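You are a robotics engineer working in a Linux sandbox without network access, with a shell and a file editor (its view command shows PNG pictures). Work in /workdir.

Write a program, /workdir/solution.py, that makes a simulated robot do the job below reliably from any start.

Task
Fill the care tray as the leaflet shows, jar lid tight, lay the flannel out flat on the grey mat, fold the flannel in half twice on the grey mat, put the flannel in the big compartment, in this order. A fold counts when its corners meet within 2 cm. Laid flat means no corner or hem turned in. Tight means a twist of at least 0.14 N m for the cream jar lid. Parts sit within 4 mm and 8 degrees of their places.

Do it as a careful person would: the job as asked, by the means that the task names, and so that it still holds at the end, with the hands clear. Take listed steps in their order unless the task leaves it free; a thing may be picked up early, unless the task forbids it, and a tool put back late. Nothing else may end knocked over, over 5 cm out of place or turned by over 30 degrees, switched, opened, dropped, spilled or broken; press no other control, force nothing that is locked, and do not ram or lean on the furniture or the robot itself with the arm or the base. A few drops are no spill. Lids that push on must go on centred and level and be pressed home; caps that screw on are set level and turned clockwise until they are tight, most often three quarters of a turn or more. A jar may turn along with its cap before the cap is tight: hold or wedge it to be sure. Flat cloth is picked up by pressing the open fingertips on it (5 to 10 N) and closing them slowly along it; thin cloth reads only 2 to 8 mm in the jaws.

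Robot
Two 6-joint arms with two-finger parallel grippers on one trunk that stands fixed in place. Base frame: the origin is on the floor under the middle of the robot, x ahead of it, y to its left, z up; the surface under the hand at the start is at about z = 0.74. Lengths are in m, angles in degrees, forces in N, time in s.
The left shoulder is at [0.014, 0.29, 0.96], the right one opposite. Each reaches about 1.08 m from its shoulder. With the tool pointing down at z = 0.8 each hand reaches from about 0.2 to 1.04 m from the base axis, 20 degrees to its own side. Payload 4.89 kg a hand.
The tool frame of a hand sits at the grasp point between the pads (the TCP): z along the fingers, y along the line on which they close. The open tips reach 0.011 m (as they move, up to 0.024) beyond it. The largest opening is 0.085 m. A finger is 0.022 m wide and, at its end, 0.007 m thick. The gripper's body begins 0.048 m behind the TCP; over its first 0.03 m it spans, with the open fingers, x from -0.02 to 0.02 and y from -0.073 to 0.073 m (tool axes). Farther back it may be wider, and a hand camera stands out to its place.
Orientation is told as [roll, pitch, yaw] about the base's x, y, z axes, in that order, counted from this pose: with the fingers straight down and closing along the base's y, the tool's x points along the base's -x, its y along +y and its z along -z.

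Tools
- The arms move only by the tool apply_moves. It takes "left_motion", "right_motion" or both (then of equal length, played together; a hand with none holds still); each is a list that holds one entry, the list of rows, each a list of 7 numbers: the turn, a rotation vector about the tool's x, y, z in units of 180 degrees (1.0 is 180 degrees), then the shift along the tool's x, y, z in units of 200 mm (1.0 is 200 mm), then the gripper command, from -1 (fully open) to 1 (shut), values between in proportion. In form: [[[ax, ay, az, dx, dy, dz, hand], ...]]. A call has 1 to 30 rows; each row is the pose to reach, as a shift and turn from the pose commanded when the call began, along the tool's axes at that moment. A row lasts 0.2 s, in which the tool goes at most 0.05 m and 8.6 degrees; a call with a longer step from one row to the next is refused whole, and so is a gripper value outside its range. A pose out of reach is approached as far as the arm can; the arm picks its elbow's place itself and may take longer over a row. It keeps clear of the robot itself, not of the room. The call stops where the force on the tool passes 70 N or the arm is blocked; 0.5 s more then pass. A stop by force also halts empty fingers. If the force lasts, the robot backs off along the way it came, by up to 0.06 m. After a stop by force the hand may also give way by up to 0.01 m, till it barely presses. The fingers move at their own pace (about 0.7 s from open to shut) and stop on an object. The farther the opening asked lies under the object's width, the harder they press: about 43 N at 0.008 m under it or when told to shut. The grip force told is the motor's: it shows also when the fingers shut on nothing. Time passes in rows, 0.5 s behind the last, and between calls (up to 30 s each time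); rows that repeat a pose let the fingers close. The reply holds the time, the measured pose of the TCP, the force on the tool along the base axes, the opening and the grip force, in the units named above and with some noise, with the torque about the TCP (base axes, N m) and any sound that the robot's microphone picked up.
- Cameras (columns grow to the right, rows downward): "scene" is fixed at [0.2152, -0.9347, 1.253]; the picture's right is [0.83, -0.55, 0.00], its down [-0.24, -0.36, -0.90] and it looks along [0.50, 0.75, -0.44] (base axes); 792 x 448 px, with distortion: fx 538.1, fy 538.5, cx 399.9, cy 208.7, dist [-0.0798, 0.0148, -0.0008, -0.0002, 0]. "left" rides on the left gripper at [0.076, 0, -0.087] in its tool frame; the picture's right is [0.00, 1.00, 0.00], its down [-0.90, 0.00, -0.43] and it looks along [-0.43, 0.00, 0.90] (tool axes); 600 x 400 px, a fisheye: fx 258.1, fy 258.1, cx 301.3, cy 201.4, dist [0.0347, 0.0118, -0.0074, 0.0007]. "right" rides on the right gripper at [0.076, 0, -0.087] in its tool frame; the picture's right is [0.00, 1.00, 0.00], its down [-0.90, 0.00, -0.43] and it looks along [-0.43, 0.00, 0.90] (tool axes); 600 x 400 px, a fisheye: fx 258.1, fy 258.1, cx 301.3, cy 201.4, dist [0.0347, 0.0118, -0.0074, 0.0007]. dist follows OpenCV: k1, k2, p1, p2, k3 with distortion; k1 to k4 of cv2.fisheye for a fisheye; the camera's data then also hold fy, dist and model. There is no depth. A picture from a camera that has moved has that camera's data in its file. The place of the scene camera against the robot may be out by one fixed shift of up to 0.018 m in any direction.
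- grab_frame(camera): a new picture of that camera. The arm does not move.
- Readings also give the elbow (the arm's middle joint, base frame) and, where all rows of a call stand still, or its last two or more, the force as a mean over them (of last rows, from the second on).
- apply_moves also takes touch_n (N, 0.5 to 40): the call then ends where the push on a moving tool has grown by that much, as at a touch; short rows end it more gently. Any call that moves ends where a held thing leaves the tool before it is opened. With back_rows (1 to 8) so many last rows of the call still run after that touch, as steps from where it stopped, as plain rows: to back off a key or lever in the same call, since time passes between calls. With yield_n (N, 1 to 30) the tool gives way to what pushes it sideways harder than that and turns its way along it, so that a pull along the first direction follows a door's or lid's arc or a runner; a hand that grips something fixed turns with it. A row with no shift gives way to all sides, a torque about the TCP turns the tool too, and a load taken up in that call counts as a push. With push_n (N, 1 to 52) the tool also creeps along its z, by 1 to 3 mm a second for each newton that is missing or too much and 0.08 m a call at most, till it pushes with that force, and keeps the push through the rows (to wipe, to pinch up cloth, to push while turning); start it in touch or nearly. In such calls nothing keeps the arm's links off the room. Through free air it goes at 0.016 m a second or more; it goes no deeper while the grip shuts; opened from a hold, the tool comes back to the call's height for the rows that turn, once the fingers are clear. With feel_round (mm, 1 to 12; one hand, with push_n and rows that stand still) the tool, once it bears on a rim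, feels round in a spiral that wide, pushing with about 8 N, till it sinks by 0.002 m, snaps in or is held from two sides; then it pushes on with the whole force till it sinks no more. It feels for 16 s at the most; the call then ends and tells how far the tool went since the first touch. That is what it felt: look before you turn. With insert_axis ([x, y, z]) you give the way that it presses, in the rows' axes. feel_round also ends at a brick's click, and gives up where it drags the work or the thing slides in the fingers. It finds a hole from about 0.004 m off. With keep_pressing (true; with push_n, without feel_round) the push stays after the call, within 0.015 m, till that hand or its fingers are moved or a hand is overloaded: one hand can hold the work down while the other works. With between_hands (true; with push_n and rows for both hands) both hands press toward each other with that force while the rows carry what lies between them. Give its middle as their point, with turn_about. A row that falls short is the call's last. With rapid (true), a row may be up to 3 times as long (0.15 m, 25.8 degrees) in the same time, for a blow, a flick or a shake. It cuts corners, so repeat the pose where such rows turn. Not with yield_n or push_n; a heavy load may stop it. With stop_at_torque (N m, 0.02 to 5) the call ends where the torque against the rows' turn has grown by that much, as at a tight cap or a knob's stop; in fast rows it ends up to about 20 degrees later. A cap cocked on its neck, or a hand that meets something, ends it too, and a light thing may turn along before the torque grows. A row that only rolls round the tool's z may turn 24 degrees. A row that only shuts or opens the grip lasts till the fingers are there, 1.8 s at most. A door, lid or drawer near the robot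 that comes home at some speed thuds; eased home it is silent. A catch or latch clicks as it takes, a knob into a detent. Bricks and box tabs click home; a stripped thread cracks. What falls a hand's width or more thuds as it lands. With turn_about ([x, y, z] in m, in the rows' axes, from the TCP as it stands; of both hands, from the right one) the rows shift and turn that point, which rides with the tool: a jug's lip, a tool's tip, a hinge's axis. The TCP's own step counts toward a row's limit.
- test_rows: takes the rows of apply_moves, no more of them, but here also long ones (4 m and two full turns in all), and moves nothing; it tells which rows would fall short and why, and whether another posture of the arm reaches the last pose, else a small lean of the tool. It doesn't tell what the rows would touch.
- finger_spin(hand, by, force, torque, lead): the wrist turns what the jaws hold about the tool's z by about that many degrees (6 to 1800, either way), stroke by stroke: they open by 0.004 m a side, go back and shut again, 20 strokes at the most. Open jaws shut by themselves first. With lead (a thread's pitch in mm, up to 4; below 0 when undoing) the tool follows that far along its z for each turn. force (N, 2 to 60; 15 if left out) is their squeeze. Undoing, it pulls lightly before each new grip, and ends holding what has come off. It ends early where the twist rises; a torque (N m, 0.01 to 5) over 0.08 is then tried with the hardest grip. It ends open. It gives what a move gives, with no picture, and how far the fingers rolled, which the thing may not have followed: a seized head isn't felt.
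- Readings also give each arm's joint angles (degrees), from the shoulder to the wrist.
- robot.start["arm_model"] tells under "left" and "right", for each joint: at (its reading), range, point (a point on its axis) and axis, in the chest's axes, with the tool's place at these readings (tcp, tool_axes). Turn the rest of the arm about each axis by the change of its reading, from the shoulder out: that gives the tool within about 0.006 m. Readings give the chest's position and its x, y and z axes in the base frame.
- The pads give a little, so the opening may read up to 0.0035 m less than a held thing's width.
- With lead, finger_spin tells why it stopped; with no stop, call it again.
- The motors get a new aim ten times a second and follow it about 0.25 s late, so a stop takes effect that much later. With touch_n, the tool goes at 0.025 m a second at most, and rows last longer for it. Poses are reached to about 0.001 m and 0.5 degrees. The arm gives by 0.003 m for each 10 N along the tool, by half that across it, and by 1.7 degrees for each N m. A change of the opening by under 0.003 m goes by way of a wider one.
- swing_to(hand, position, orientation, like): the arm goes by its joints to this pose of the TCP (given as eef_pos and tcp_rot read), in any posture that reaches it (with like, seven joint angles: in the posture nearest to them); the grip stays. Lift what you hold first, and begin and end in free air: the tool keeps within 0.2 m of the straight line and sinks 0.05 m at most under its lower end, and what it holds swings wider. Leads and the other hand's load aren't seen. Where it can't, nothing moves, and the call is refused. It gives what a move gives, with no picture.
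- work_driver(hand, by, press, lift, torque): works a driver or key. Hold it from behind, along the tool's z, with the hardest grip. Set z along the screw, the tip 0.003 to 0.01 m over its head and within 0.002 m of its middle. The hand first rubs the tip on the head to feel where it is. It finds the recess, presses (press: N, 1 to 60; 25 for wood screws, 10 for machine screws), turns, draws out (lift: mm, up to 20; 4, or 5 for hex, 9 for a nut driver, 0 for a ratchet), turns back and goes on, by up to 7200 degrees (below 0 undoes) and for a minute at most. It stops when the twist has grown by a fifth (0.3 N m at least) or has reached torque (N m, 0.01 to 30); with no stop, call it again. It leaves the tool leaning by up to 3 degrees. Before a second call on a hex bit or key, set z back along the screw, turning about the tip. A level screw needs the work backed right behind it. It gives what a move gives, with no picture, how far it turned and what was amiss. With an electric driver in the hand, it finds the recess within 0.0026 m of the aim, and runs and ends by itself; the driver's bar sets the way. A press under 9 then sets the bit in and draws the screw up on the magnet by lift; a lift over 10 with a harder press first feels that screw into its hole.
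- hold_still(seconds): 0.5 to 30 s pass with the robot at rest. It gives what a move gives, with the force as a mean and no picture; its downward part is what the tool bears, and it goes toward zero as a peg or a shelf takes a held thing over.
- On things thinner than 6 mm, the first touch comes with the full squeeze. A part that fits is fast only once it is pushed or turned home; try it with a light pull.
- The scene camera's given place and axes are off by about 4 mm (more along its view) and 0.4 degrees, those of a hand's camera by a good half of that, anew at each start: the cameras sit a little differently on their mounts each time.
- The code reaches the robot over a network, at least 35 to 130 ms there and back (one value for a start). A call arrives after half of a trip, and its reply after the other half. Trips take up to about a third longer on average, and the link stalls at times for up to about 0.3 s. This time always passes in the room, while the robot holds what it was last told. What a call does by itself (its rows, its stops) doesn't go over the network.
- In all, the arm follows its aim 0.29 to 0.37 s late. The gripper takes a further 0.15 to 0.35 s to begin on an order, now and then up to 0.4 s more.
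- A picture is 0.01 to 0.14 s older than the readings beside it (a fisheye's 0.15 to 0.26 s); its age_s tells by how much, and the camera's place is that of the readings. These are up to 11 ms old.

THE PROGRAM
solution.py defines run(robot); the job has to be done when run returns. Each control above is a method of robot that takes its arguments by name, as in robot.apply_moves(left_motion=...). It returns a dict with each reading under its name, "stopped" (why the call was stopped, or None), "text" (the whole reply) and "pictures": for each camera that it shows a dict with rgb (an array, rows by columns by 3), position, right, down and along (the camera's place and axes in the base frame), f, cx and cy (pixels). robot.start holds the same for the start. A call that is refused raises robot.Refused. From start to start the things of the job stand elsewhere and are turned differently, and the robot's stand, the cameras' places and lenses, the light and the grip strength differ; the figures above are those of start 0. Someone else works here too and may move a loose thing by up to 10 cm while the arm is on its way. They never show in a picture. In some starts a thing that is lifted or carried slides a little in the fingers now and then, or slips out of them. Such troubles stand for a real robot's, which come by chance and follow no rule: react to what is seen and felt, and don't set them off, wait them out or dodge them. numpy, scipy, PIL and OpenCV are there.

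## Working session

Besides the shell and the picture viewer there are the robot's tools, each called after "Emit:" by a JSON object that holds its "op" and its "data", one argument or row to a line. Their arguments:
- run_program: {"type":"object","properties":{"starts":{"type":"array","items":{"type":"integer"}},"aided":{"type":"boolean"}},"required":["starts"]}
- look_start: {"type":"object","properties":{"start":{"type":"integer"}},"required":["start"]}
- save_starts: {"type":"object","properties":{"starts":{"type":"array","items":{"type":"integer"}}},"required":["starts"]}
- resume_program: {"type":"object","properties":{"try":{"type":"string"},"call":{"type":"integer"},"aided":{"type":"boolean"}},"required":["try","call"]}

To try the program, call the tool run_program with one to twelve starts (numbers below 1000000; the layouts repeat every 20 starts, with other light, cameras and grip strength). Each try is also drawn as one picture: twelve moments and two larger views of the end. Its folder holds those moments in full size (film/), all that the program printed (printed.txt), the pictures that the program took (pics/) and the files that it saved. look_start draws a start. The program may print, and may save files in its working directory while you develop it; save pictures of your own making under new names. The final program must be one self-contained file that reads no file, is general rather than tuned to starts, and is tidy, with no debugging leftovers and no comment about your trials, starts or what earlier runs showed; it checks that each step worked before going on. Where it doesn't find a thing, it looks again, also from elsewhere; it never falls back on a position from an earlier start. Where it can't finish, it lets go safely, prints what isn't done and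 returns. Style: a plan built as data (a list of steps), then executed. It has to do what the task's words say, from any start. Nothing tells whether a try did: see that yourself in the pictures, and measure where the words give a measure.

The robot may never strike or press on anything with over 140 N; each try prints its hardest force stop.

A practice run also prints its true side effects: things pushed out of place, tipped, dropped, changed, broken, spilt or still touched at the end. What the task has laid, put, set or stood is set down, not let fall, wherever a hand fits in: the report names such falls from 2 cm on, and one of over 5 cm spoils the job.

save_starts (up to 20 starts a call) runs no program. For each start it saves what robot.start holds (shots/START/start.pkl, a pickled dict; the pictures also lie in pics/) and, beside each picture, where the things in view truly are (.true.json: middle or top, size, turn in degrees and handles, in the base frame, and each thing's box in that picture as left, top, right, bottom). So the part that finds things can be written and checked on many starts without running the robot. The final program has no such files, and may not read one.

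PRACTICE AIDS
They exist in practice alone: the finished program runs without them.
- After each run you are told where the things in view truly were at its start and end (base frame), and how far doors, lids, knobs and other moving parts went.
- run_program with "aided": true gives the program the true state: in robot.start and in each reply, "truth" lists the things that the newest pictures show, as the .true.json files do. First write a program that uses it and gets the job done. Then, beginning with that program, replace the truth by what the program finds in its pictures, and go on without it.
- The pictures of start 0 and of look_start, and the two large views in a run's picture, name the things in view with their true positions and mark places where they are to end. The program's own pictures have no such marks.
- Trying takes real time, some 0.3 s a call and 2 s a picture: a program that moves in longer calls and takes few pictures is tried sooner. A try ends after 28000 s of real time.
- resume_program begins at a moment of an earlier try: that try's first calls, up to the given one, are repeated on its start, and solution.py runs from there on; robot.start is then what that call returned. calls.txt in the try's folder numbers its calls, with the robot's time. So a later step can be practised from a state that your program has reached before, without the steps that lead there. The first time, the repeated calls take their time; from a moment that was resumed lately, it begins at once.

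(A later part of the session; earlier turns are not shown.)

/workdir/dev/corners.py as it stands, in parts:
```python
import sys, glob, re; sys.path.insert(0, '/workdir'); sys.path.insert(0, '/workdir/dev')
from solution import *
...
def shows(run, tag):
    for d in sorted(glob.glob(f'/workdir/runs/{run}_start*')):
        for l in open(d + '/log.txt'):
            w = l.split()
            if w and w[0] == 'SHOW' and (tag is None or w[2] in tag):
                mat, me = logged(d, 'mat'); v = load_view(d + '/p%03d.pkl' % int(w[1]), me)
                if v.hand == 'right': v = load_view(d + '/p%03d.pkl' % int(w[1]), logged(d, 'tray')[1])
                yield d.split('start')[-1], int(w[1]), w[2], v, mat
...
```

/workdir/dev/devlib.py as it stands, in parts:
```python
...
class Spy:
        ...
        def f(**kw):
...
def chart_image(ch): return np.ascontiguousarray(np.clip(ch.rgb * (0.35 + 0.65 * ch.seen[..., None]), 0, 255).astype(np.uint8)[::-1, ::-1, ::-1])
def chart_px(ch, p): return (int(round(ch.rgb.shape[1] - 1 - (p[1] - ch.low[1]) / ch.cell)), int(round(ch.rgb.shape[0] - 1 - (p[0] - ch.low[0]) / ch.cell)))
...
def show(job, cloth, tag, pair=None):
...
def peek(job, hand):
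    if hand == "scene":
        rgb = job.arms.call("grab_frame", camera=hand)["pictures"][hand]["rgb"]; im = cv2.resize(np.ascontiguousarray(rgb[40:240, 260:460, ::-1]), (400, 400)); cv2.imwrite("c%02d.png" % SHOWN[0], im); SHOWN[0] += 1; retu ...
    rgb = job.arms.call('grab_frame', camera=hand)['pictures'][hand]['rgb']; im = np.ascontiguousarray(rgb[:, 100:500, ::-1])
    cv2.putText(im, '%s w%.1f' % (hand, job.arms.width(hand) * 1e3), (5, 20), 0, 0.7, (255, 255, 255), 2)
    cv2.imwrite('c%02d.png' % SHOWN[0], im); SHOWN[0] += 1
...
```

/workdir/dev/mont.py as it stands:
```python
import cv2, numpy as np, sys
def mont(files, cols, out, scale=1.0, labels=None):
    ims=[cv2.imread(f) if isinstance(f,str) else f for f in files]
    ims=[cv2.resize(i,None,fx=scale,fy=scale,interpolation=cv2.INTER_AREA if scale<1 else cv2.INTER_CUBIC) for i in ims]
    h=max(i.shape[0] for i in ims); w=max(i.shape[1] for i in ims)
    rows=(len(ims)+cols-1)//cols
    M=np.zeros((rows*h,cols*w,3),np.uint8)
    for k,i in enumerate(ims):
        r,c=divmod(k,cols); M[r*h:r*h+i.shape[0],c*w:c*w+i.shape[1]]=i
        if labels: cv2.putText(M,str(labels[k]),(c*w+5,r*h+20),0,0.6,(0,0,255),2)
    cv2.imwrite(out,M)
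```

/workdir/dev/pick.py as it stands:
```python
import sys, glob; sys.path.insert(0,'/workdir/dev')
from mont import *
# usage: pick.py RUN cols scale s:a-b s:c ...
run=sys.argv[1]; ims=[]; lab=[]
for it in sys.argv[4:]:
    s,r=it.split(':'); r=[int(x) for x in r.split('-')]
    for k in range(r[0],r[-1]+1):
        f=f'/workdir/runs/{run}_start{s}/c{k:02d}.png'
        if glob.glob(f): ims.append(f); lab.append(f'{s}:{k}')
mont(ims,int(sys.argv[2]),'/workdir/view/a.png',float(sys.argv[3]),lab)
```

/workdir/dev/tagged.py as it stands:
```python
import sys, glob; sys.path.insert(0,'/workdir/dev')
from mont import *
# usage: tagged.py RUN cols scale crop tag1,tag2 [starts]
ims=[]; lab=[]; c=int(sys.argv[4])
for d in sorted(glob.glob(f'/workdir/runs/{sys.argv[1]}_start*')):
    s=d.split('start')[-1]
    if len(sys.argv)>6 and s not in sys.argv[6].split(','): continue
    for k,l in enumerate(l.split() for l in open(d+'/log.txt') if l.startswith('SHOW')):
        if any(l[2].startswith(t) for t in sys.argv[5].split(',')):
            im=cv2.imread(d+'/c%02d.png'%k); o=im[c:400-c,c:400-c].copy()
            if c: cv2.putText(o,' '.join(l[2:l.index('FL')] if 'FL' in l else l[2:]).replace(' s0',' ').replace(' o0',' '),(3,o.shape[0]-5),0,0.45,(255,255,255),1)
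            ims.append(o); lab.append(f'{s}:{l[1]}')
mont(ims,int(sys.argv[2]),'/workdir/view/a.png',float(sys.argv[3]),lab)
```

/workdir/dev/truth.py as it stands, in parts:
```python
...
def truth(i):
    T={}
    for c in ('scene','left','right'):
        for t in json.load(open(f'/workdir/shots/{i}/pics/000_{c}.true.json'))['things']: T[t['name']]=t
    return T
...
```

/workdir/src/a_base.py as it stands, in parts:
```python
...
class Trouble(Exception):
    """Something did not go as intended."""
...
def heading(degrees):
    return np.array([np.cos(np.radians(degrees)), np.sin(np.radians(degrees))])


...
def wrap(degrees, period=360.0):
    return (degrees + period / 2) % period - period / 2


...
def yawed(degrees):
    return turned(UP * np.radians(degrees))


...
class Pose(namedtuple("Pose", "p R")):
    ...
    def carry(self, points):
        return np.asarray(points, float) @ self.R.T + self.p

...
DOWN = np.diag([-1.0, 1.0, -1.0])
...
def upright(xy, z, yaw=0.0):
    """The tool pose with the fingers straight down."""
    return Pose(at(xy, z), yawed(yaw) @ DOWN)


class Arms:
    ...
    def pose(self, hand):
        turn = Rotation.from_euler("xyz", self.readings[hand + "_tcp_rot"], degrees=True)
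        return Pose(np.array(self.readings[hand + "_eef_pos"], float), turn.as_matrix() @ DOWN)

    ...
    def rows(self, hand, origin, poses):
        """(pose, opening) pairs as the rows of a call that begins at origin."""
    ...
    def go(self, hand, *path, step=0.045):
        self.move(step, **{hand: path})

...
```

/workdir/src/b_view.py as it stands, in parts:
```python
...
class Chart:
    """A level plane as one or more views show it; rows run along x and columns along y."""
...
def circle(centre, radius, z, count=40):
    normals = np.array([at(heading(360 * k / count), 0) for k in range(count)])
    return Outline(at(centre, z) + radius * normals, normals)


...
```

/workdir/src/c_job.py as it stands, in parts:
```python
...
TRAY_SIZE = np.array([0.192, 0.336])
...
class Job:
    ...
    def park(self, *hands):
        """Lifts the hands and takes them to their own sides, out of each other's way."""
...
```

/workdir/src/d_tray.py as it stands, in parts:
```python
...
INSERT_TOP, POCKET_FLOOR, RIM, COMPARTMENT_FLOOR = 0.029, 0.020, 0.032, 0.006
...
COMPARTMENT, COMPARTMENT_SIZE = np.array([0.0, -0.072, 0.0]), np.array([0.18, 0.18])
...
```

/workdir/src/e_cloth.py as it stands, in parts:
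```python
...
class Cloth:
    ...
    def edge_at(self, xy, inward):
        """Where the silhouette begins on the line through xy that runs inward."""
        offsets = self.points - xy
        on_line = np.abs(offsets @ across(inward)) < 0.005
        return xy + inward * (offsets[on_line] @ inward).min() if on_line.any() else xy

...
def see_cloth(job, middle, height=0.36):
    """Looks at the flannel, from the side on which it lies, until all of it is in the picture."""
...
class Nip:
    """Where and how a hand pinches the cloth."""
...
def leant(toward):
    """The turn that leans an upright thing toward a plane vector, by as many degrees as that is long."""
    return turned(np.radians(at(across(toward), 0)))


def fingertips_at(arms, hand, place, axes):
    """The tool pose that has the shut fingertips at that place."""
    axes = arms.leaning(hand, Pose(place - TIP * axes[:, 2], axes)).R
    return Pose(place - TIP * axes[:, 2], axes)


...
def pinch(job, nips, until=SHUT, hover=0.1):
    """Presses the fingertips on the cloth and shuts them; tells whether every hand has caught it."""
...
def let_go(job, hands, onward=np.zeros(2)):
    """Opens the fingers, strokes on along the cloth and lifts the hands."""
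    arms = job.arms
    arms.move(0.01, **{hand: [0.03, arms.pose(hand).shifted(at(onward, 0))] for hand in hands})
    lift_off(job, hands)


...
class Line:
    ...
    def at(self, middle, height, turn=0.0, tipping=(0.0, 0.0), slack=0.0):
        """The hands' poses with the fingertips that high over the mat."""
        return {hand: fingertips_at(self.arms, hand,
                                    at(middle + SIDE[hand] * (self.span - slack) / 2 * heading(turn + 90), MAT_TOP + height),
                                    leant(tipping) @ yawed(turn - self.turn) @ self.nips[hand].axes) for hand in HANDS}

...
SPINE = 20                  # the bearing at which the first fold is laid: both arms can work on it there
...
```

View /workdir/view/a.png

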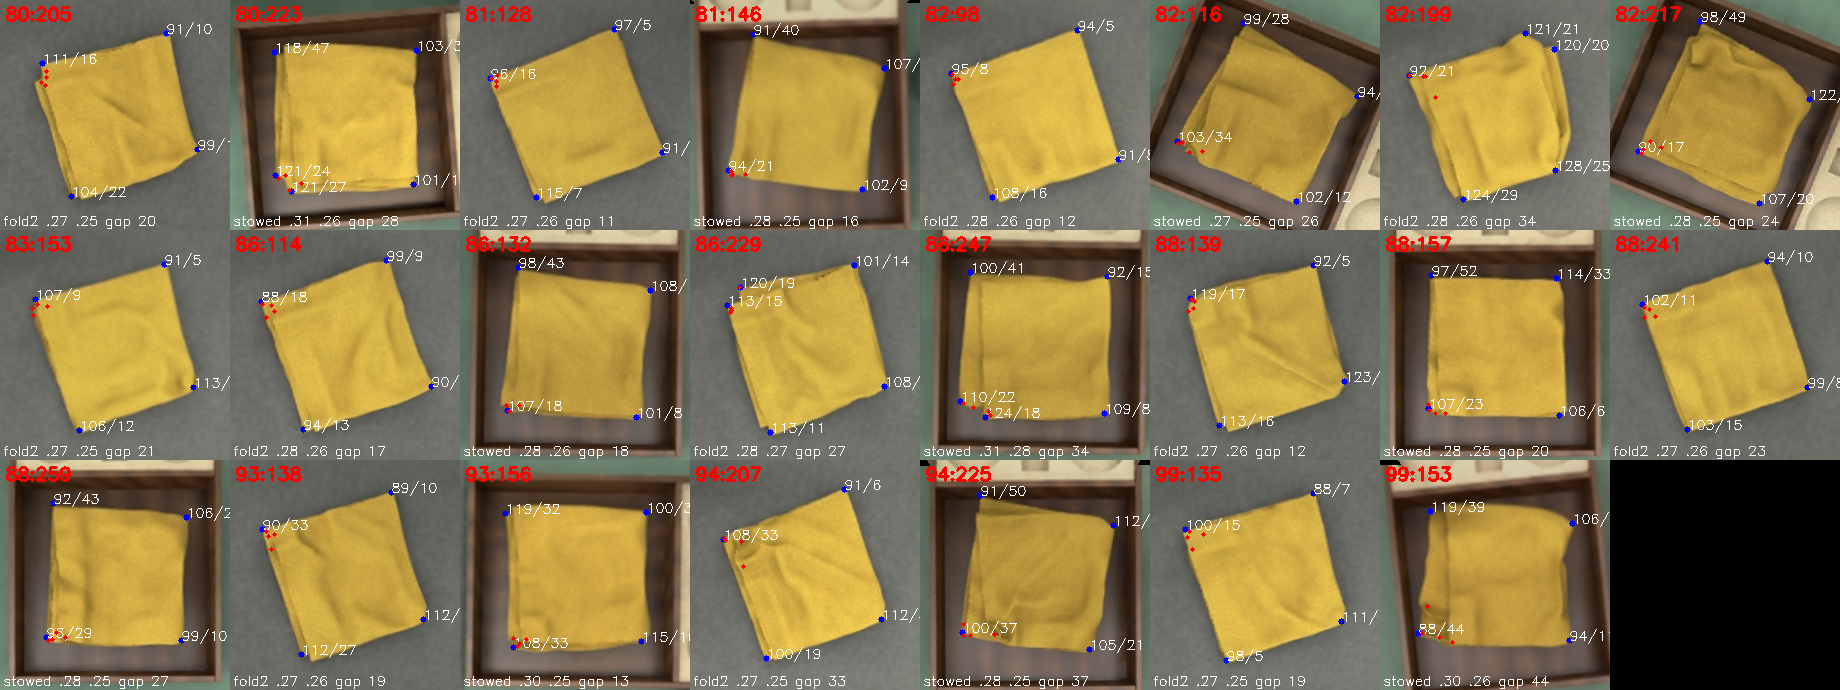

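```bash
cd /workdir
cat > dev/exp.py <<'EOF'
V = dict(outer=-0.006, inner=0.017, tilt=8, sweep=0.5, back=0.0)
def corners(tag, frame):
    c = np.array(robot.truth['flannel']['own_corners']); STORY.append('%s %s' % (tag, np.round((c - c.mean(0)) @ frame * 1000).astype(int).T.tolist()))
def stow2():
    cloth = job.cloth = see_cloth(job, job.mat.xy, 0.28); show(job, cloth, 'fold2')
    job.park("left")
    box, _ = cloth.box(SPINE)
    inward = box.R[:2, 0]; edge = cloth.edge_at(box.xy, inward)
    ok = pinch(job, {'right': Nip(edge + inward * (V['outer'] + V['inner']) / 2, inward, V['inner'] - V['outer'], V['sweep'], -V['tilt'] * inward, SPINE - 90)})
    peek(job, 'right'); corners('pinched', box.R)
    if not ok: raise Trouble('not caught')
    yaw = wrap(job.tray.yaw, 90)
    way, middle = heading(yaw - 90), job.tray.carry(COMPARTMENT)[:2]
    wall, rim = middle - way * TRAY_SIZE[0] / 2, job.tray.p[2] + RIM
    def past_wall(distance, height, lean=0):
        return fingertips_at(arms, "right", at(wall + distance * way, rim + height), leant(lean * way) @ yawed(yaw) @ DOWN)
    here = arms.pose("right")
    arms.go("right", upright(here.xy + 0.02 * inward, 0.84, here.yaw), upright(here.xy + 0.05 * inward, 0.92, here.yaw), past_wall(-0.05, 0.125), step=0.025)
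    peek(job, 'right'); corners('hanging', yawed(yaw + 90))
    arms.go("right", past_wall(-0.04, 0.095), past_wall(0.0, 0.095), past_wall(0.04, 0.08, 10), past_wall(0.075, 0.046, 20),
            past_wall(0.118, 0.01, 20), past_wall(0.152, COMPARTMENT_FLOOR - RIM + 0.011, 20), step=0.012)
    peek(job, 'right'); corners('laid', yawed(yaw + 90))
    let_go(job, ["right"])
    show(job, see_cloth(job, middle, 0.28), "stowed"); corners('stowed', yawed(yaw + 90))
stow2()
EOF
dev/mk t8; tail -3 runs/031_start65/calls.txt
```

```text
94 233.8 s apply_moves
95 237.7 s apply_moves
96 237.8 s grab_frame
```

Emit:
{"op": "resume_program", "data": {
  "try": "031_start65",
  "call": 96,
  "aided": true
}}

```text
start 65: the program ran to its end; ended at 270 s after 16 calls; force stops 0; side effects: none; picture: runs/033_start65/film.png
truly, at the start (base frame, m): care tray middle [0.674, -0.254, 0.756], turned -99.0 degrees; black polish tin middle [0.961, -0.513, 0.751], turned -45.0 degrees; brown polish tin middle [0.74, -0.529, 0.751], turned -77.0 degrees; suede block middle [0.894, -0.427, 0.753], turned -27.0 degrees; horsehair brush middle [0.758, -0.426, 0.756], turned -171.0 degrees; shoe cream jar middle [0.956, -0.366, 0.762], turned -9.0 degrees; cream jar lid middle [0.631, -0.463, 0.747], turned -158.0 degrees; flannel middle [0.797, 0.316, 0.754], its own corners [[0.697, 0.268, 0.741], [0.805, 0.264, 0.741], [0.912, 0.301, 0.741], [0.788, 0.404, 0.743]], 33% lying open; grey mat top [0.778, 0.045, 0.742], turned -90.0 degrees; big compartment top [0.603, -0.242, 0.746], turned -99.0 degrees; heel block middle [0.667, -0.653, 0.754], turned -90.0 degrees; heel trim middle [0.751, -0.653, 0.756], turned -90.0 degrees; steel shank middle [0.717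, -0.731, 0.772], turned -90.0 degrees
truly, at the end (base frame, m): care tray middle [0.673, -0.256, 0.756], turned -99.0 degrees; black polish tin middle [0.961, -0.513, 0.751], turned -45.0 degrees; brown polish tin middle [0.74, -0.529, 0.751], turned -77.0 degrees; suede block middle [0.894, -0.427, 0.753], turned -27.0 degrees; horsehair brush middle [0.758, -0.426, 0.756], turned -171.0 degrees; shoe cream jar middle [0.956, -0.366, 0.762], turned -9.0 degrees; cream jar lid middle [0.631, -0.463, 0.747], turned -158.0 degrees; flannel middle [0.602, -0.243, 0.75], its own corners [[0.55, -0.168, 0.755], [0.548, -0.17, 0.75], [0.545, -0.177, 0.747], [0.55, -0.173, 0.755]], 26% lying open; grey mat top [0.778, 0.045, 0.742], turned -90.0 degrees; big compartment top [0.602, -0.244, 0.746], turned -99.0 degrees; right blue pump middle [0.729, 0.586, 0.781], turned 180.0 degrees; left blue pump middle [0.818, 0.586, 0.781], turned 180.0 degrees; heel block middle [0.667, -0.653, 0.754], turned -90.0 degrees
[[3,2,3],[1,-1,-2],[-6,0,-4],[1,-1,4]]
fold2 s0.28 o0.26 gap 11
pinched [[4, 3, -5, -2], [2, -2, 0, 1], [3, -3, -4, 3]]
hanging [[4, -4, -11, 11], [2, 0, 1, -3], [-1, -5, 2, 3]]
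laid [[4, 2, -5, -1], [-1, 1, 2, -2], [3, -2, -5, 3]]
[[4,-1,3],[2,1,-2],[-5,2,-5],[-1,-2,3]]
stowed s0.29 o0.26 gap 13
stowed [[4, 2, -5, -1], [-1, 1, 2, -2], [3, -2, -5, 3]]
```

View /workdir/view/e.png

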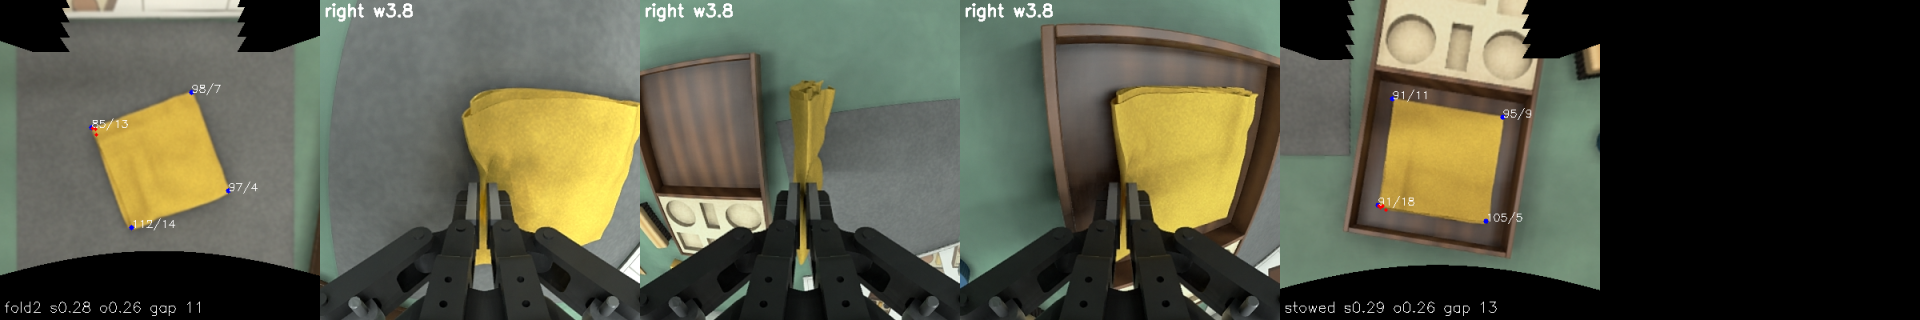

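```bash
cd /workdir; python3 dev/pick.py 032 8 0.6 90:0-7 87:3-10 84:8-15 94:3-10
```

```text
(no output)
```

View /workdir/view/a.png

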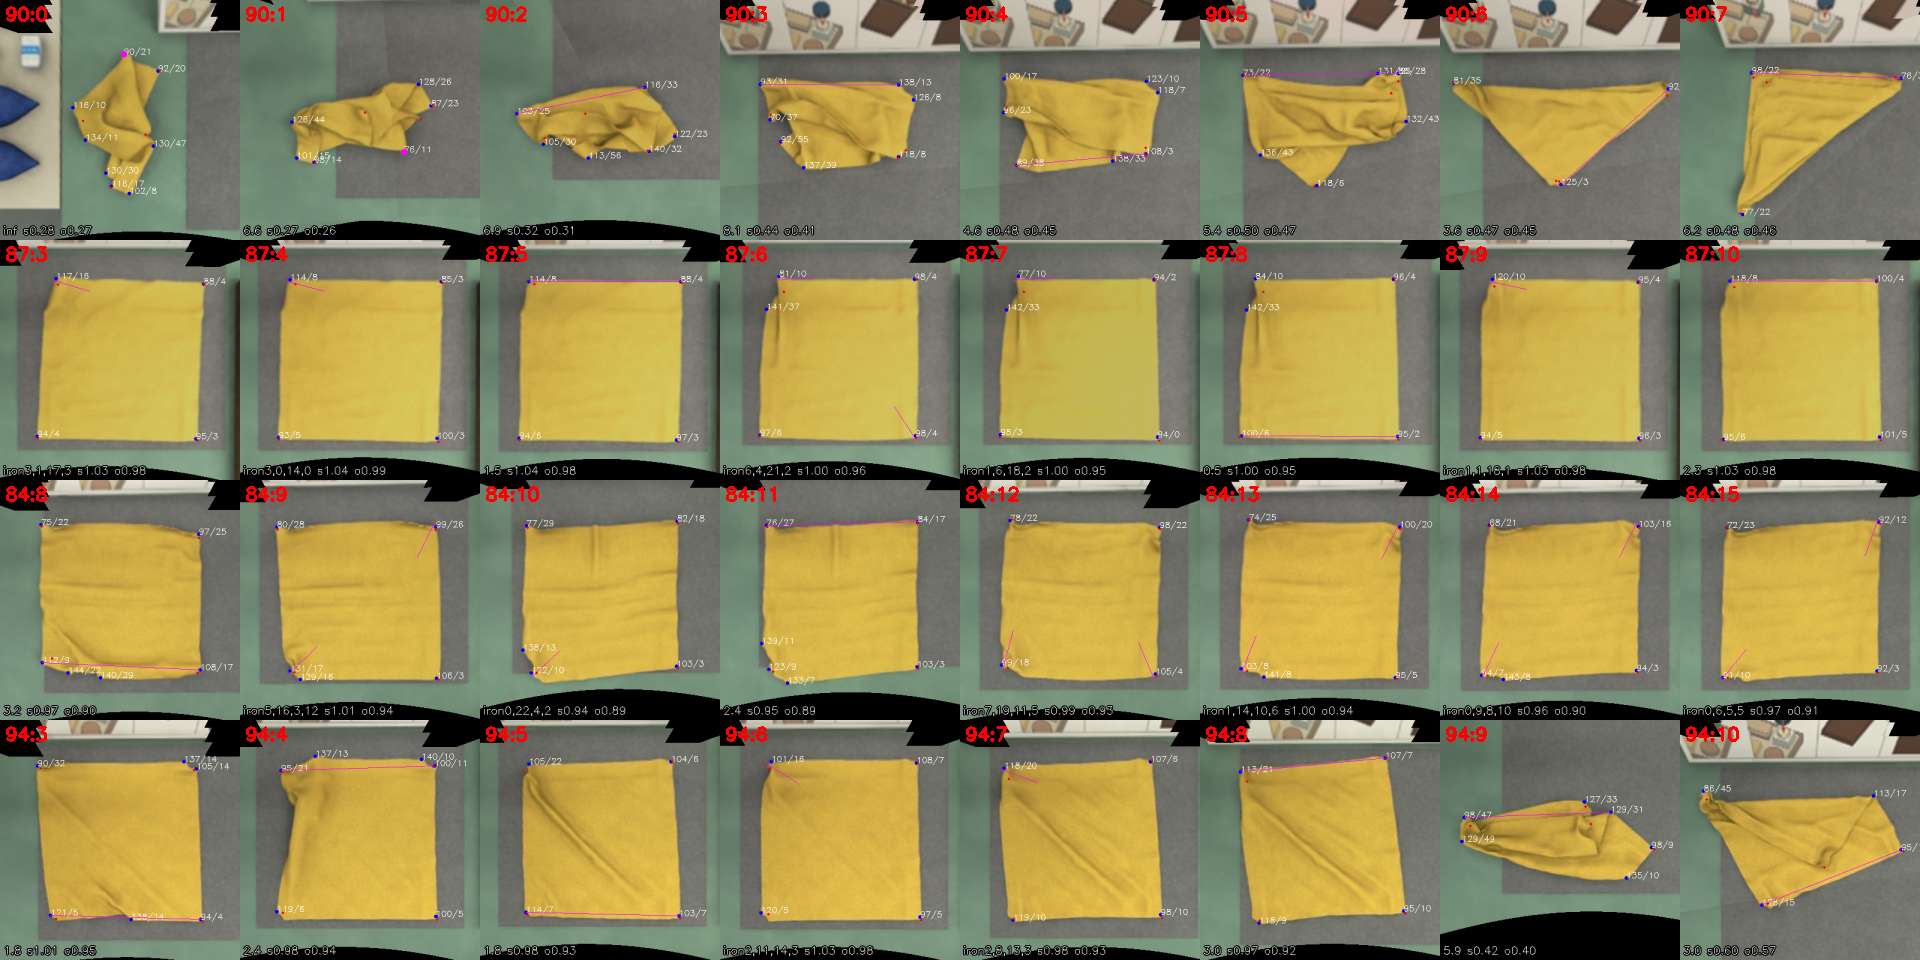

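```bash
cd /workdir; cat > dev/trace.py <<'EOF'
import sys; sys.path.insert(0, '/workdir/dev')
from corners import *
# usage: trace.py RUN ncols s:corner[:first] ...
run, N = sys.argv[1], int(sys.argv[2]); rows = []
data = {}
for s, n, tag, v, mat in shows(run, None):
    if any(a.startswith(s + ':') for a in sys.argv[3:]): data.setdefault(s, []).append((n, tag, v))
for a in sys.argv[3:]:
    s, k, *f = a.split(':'); f = int(f[0]) if f else 0; tiles = []
    for n, tag, v in data[s][f:f + N]:
        t = np.array(v.truth['flannel']['own_corners'])[int(k)]
        ch = Chart([v], t[:2] - 0.05, t[:2] + 0.05, t[2], 0.000625); im = chart_image(ch)[:160, :160].copy(); cv2.circle(im, chart_px(ch, t), 2, (0, 0, 255), -1)
        cv2.putText(im, '%s.%s %s z%d' % (s, k, tag[:4], (t[2] - 0.743) * 1e3), (2, 12), 0, 0.45, (255, 255, 255), 1); tiles.append(im)
    rows.append(np.hstack(tiles + [tiles[0] * 0] * (N - len(tiles))))
if len(rows) % 2: rows.append(rows[0] * 0)
cv2.imwrite('/workdir/view/a.png', np.hstack([np.vstack(rows[:len(rows) // 2]), np.vstack(rows[len(rows) // 2:])]) if N <= 6 else np.vstack(rows))
EOF
for s in 87 94 83 99 93 84 81 82 86; do echo $s; grep "^SHOW" runs/032_start$s/log.txt | head -6 | sed -e 's/SHOW//; s/FL //; s/open.*//; s/0\././g; s/ //g' | cut -c1-110; done
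```

```text
87
35infs.25o.24[[.725,.353,.742],[.824,.304,.741],[.917,.271,.741],[.828,.426,.744]]
454.5s.40o.38[[.723,.328,.75],[.728,.223,.743],[.733,.019,.745],[.717,.084,.744]]
59.4s.67o.64[[.738,.303,.741],[.846,.214,.748],[.826,.002,.743],[.715,.038,.743]]
71iron3,1,17,3s1.03o.98[[.633,.235,.743],[.889,.201,.743],[.89,-.043,.749],[.629,-.032,.743]]
78iron3,0,14,0s1.04o.99[[.633,.235,.743],[.892,.207,.743],[.894,-.038,.748],[.629,-.031,.743]]
851.5s1.04o.98[[.633,.235,.743],[.893,.21,.743],[.895,-.036,.748],[.63,-.03,.743]]
94
28infs.25o.24[[.634,.448,.749],[.708,.386,.741],[.797,.343,.741],[.729,.5,.741]]
386.4s.39o.37[[.686,.048,.743],[.683,.226,.743],[.665,.385,.781],[.624,.164,.759]]
521.7s.50o.48[[.781,-.031,.743],[.751,.123,.743],[.811,.331,.77],[.666,.129,.745]]
641.8s1.01o.95[[.595,.045,.743],[.6,.289,.743],[.851,.315,.754],[.848,.059,.743]]
762.4s.98o.94[[.579,.017,.743],[.59,.274,.743],[.825,.275,.753],[.834,.024,.743]]
881.8s.98o.93[[.578,.016,.743],[.584,.27,.743],[.823,.276,.743],[.84,.029,.743]]
83
28infs.26o.25[[.638,.228,.744],[.723,.189,.741],[.832,.16,.743],[.72,.274,.741]]
417.5s.38o.37[[.606,-.082,.749],[.677,.038,.746],[.672,.257,.776],[.689,.03,.748]]
554.5s.56o.53[[.783,-.181,.75],[.679,.027,.743],[.87,.184,.751],[.717,-.011,.745]]
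671.6s.90o.84[[.596,-.09,.745],[.846,-.086,.752],[.84,.17,.757],[.63,.163,.743]]
793.2s.96o.90[[.577,-.133,.743],[.826,-.126,.752],[.828,.133,.75],[.581,.133,.743]]
911.1s.94o.89[[.597,-.138,.744],[.838,-.106,.753],[.843,.115,.743],[.591,.125,.743]]
99
41infs.25o.24[[.63,.385,.742],[.717,.334,.741],[.833,.337,.741],[.717,.443,.741]]
514.6s.27o.26[[.613,.331,.749],[.598,.18,.743],[.638,.063,.743],[.654,.108,.753]]
633.6s.43o.41[[.602,.38,.771],[.663,.205,.743],[.552,.056,.743],[.536,.154,.753]]
772.3s.60o.57[[.731,.288,.756],[.617,.205,.751],[.694,-.039,.743],[.681,.056,.743]]
893.7s1.01o.94[[.55,.289,.751],[.793,.278,.744],[.795,.017,.755],[.554,.039,.743]]
101iron7,2,11,13s1.02o.96[[.531,.23,.746],[.781,.227,.743],[.779,-.036,.756],[.54,-.023,.743]]
93
36infs.25o.25[[.487,.288,.746],[.58,.233,.741],[.673,.193,.741],[.605,.34,.742]]
462.9s.34o.33[[.57,.225,.744],[.554,.05,.744],[.604,-.12,.748],[.621,-.013,.743]]
602.7s.59o.57[[.739,.206,.747],[.59,.099,.76],[.661,-.147,.743],[.626,-.017,.743]]
721.9s1.02o.97[[.501,.198,.742],[.758,.177,.746],[.731,-.088,.753],[.488,-.055,.743]]
804.8s.97o.91[[.493,.189,.747],[.747,.181,.746],[.729,-.085,.754],[.484,-.042,.743]]
922.2s.98o.92[[.513,.118,.743],[.737,.133,.747],[.729,-.133,.754],[.49,-.125,.743]]
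84
285.3s.32o.30[[.619,.367,.747],[.734,.355,.741],[.838,.38,.741],[.737,.518,.741]]
40.7s.99o.93[[.86,.067,.754],[.612,.05,.743],[.595,.315,.747],[.831,.325,.755]]
52iron4,1,12,5s1.04o.98[[.835,.007,.751],[.579,.015,.743],[.581,.282,.743],[.833,.271,.755]]
60FLATs1.04o.99[[.841,.009,.747],[.579,.016,.743],[.584,.282,.743],[.846,.272,.752]]
75fold1s.54o.51gap47[[.567,.161,.743],[.571,.162,.745],[.82,.255,.75],[.819,.252,.743]]
8513.3s.49o.47[[.573,.156,.743],[.591,.171,.743],[.798,.251,.75],[.808,.248,.743]]
81
27infs.26o.25[[.576,.344,.741],[.675,.302,.741],[.76,.264,.744],[.683,.407,.741]]
376.0s.46o.44[[.619,.326,.762],[.583,.136,.743],[.672,-.021,.744],[.671,.079,.757]]
521.3s.63o.59[[.789,.309,.762],[.68,.106,.743],[.727,-.057,.744],[.598,.166,.743]]
64iron6,11,4,5s1.00o.95[[.793,.24,.748],[.79,-.009,.751],[.529,-.028,.744],[.543,.208,.743]]
72iron5,11,1,5s1.00o.95[[.793,.24,.748],[.79,-.009,.751],[.528,-.028,.743],[.543,.209,.743]]
802.2s1.00o.95[[.793,.24,.748],[.789,-.009,.751],[.527,-.027,.743],[.542,.21,.743]]
82
35infs.23o.23[[.592,.398,.741],[.68,.335,.741],[.771,.292,.741],[.693,.435,.741]]
456.1s.40o.38[[.587,-.001,.744],[.659,.122,.752],[.628,.354,.764],[.649,.121,.743]]
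591.0s.66o.63[[.72,-.065,.744],[.673,.103,.743],[.797,.301,.747],[.593,.15,.743]]
71FLATs1.01o.97[[.529,-.036,.743],[.791,-.021,.748],[.788,.238,.749],[.539,.221,.743]]
87fold1s.53o.50gap89[[.516,.113,.744],[.524,.113,.743],[.773,.199,.746],[.764,.2,.747]]
98fold2s.28o.26gap12[[.7,.169,.743],[.705,.167,.748],[.71,.17,.75],[.705,.164,.75]]
86
3015.5s.34o.33[[.46,.221,.741],[.575,.203,.741],[.696,.224,.741],[.538,.331,.741]]
404.8s.43o.40[[.566,.227,.742],[.523,.025,.744],[.619,-.101,.746],[.553,.015,.763]]
542.7s.48o.47[[.763,.176,.746],[.568,.009,.744],[.655,-.15,.745],[.618,-.039,.743]]
67.5s.98o.91[[.736,.181,.755],[.737,-.084,.753],[.489,-.093,.751],[.494,.171,.745]]
79iron0,1,3,7s1.02o.95[[.743,.138,.75],[.73,-.126,.753],[.482,-.132,.744],[.483,.134,.743]]
88FLATs1.03o.97[[.743,.138,.75],[.746,-.128,.753],[.484,-.132,.744],[.482,.134,.743]]
```

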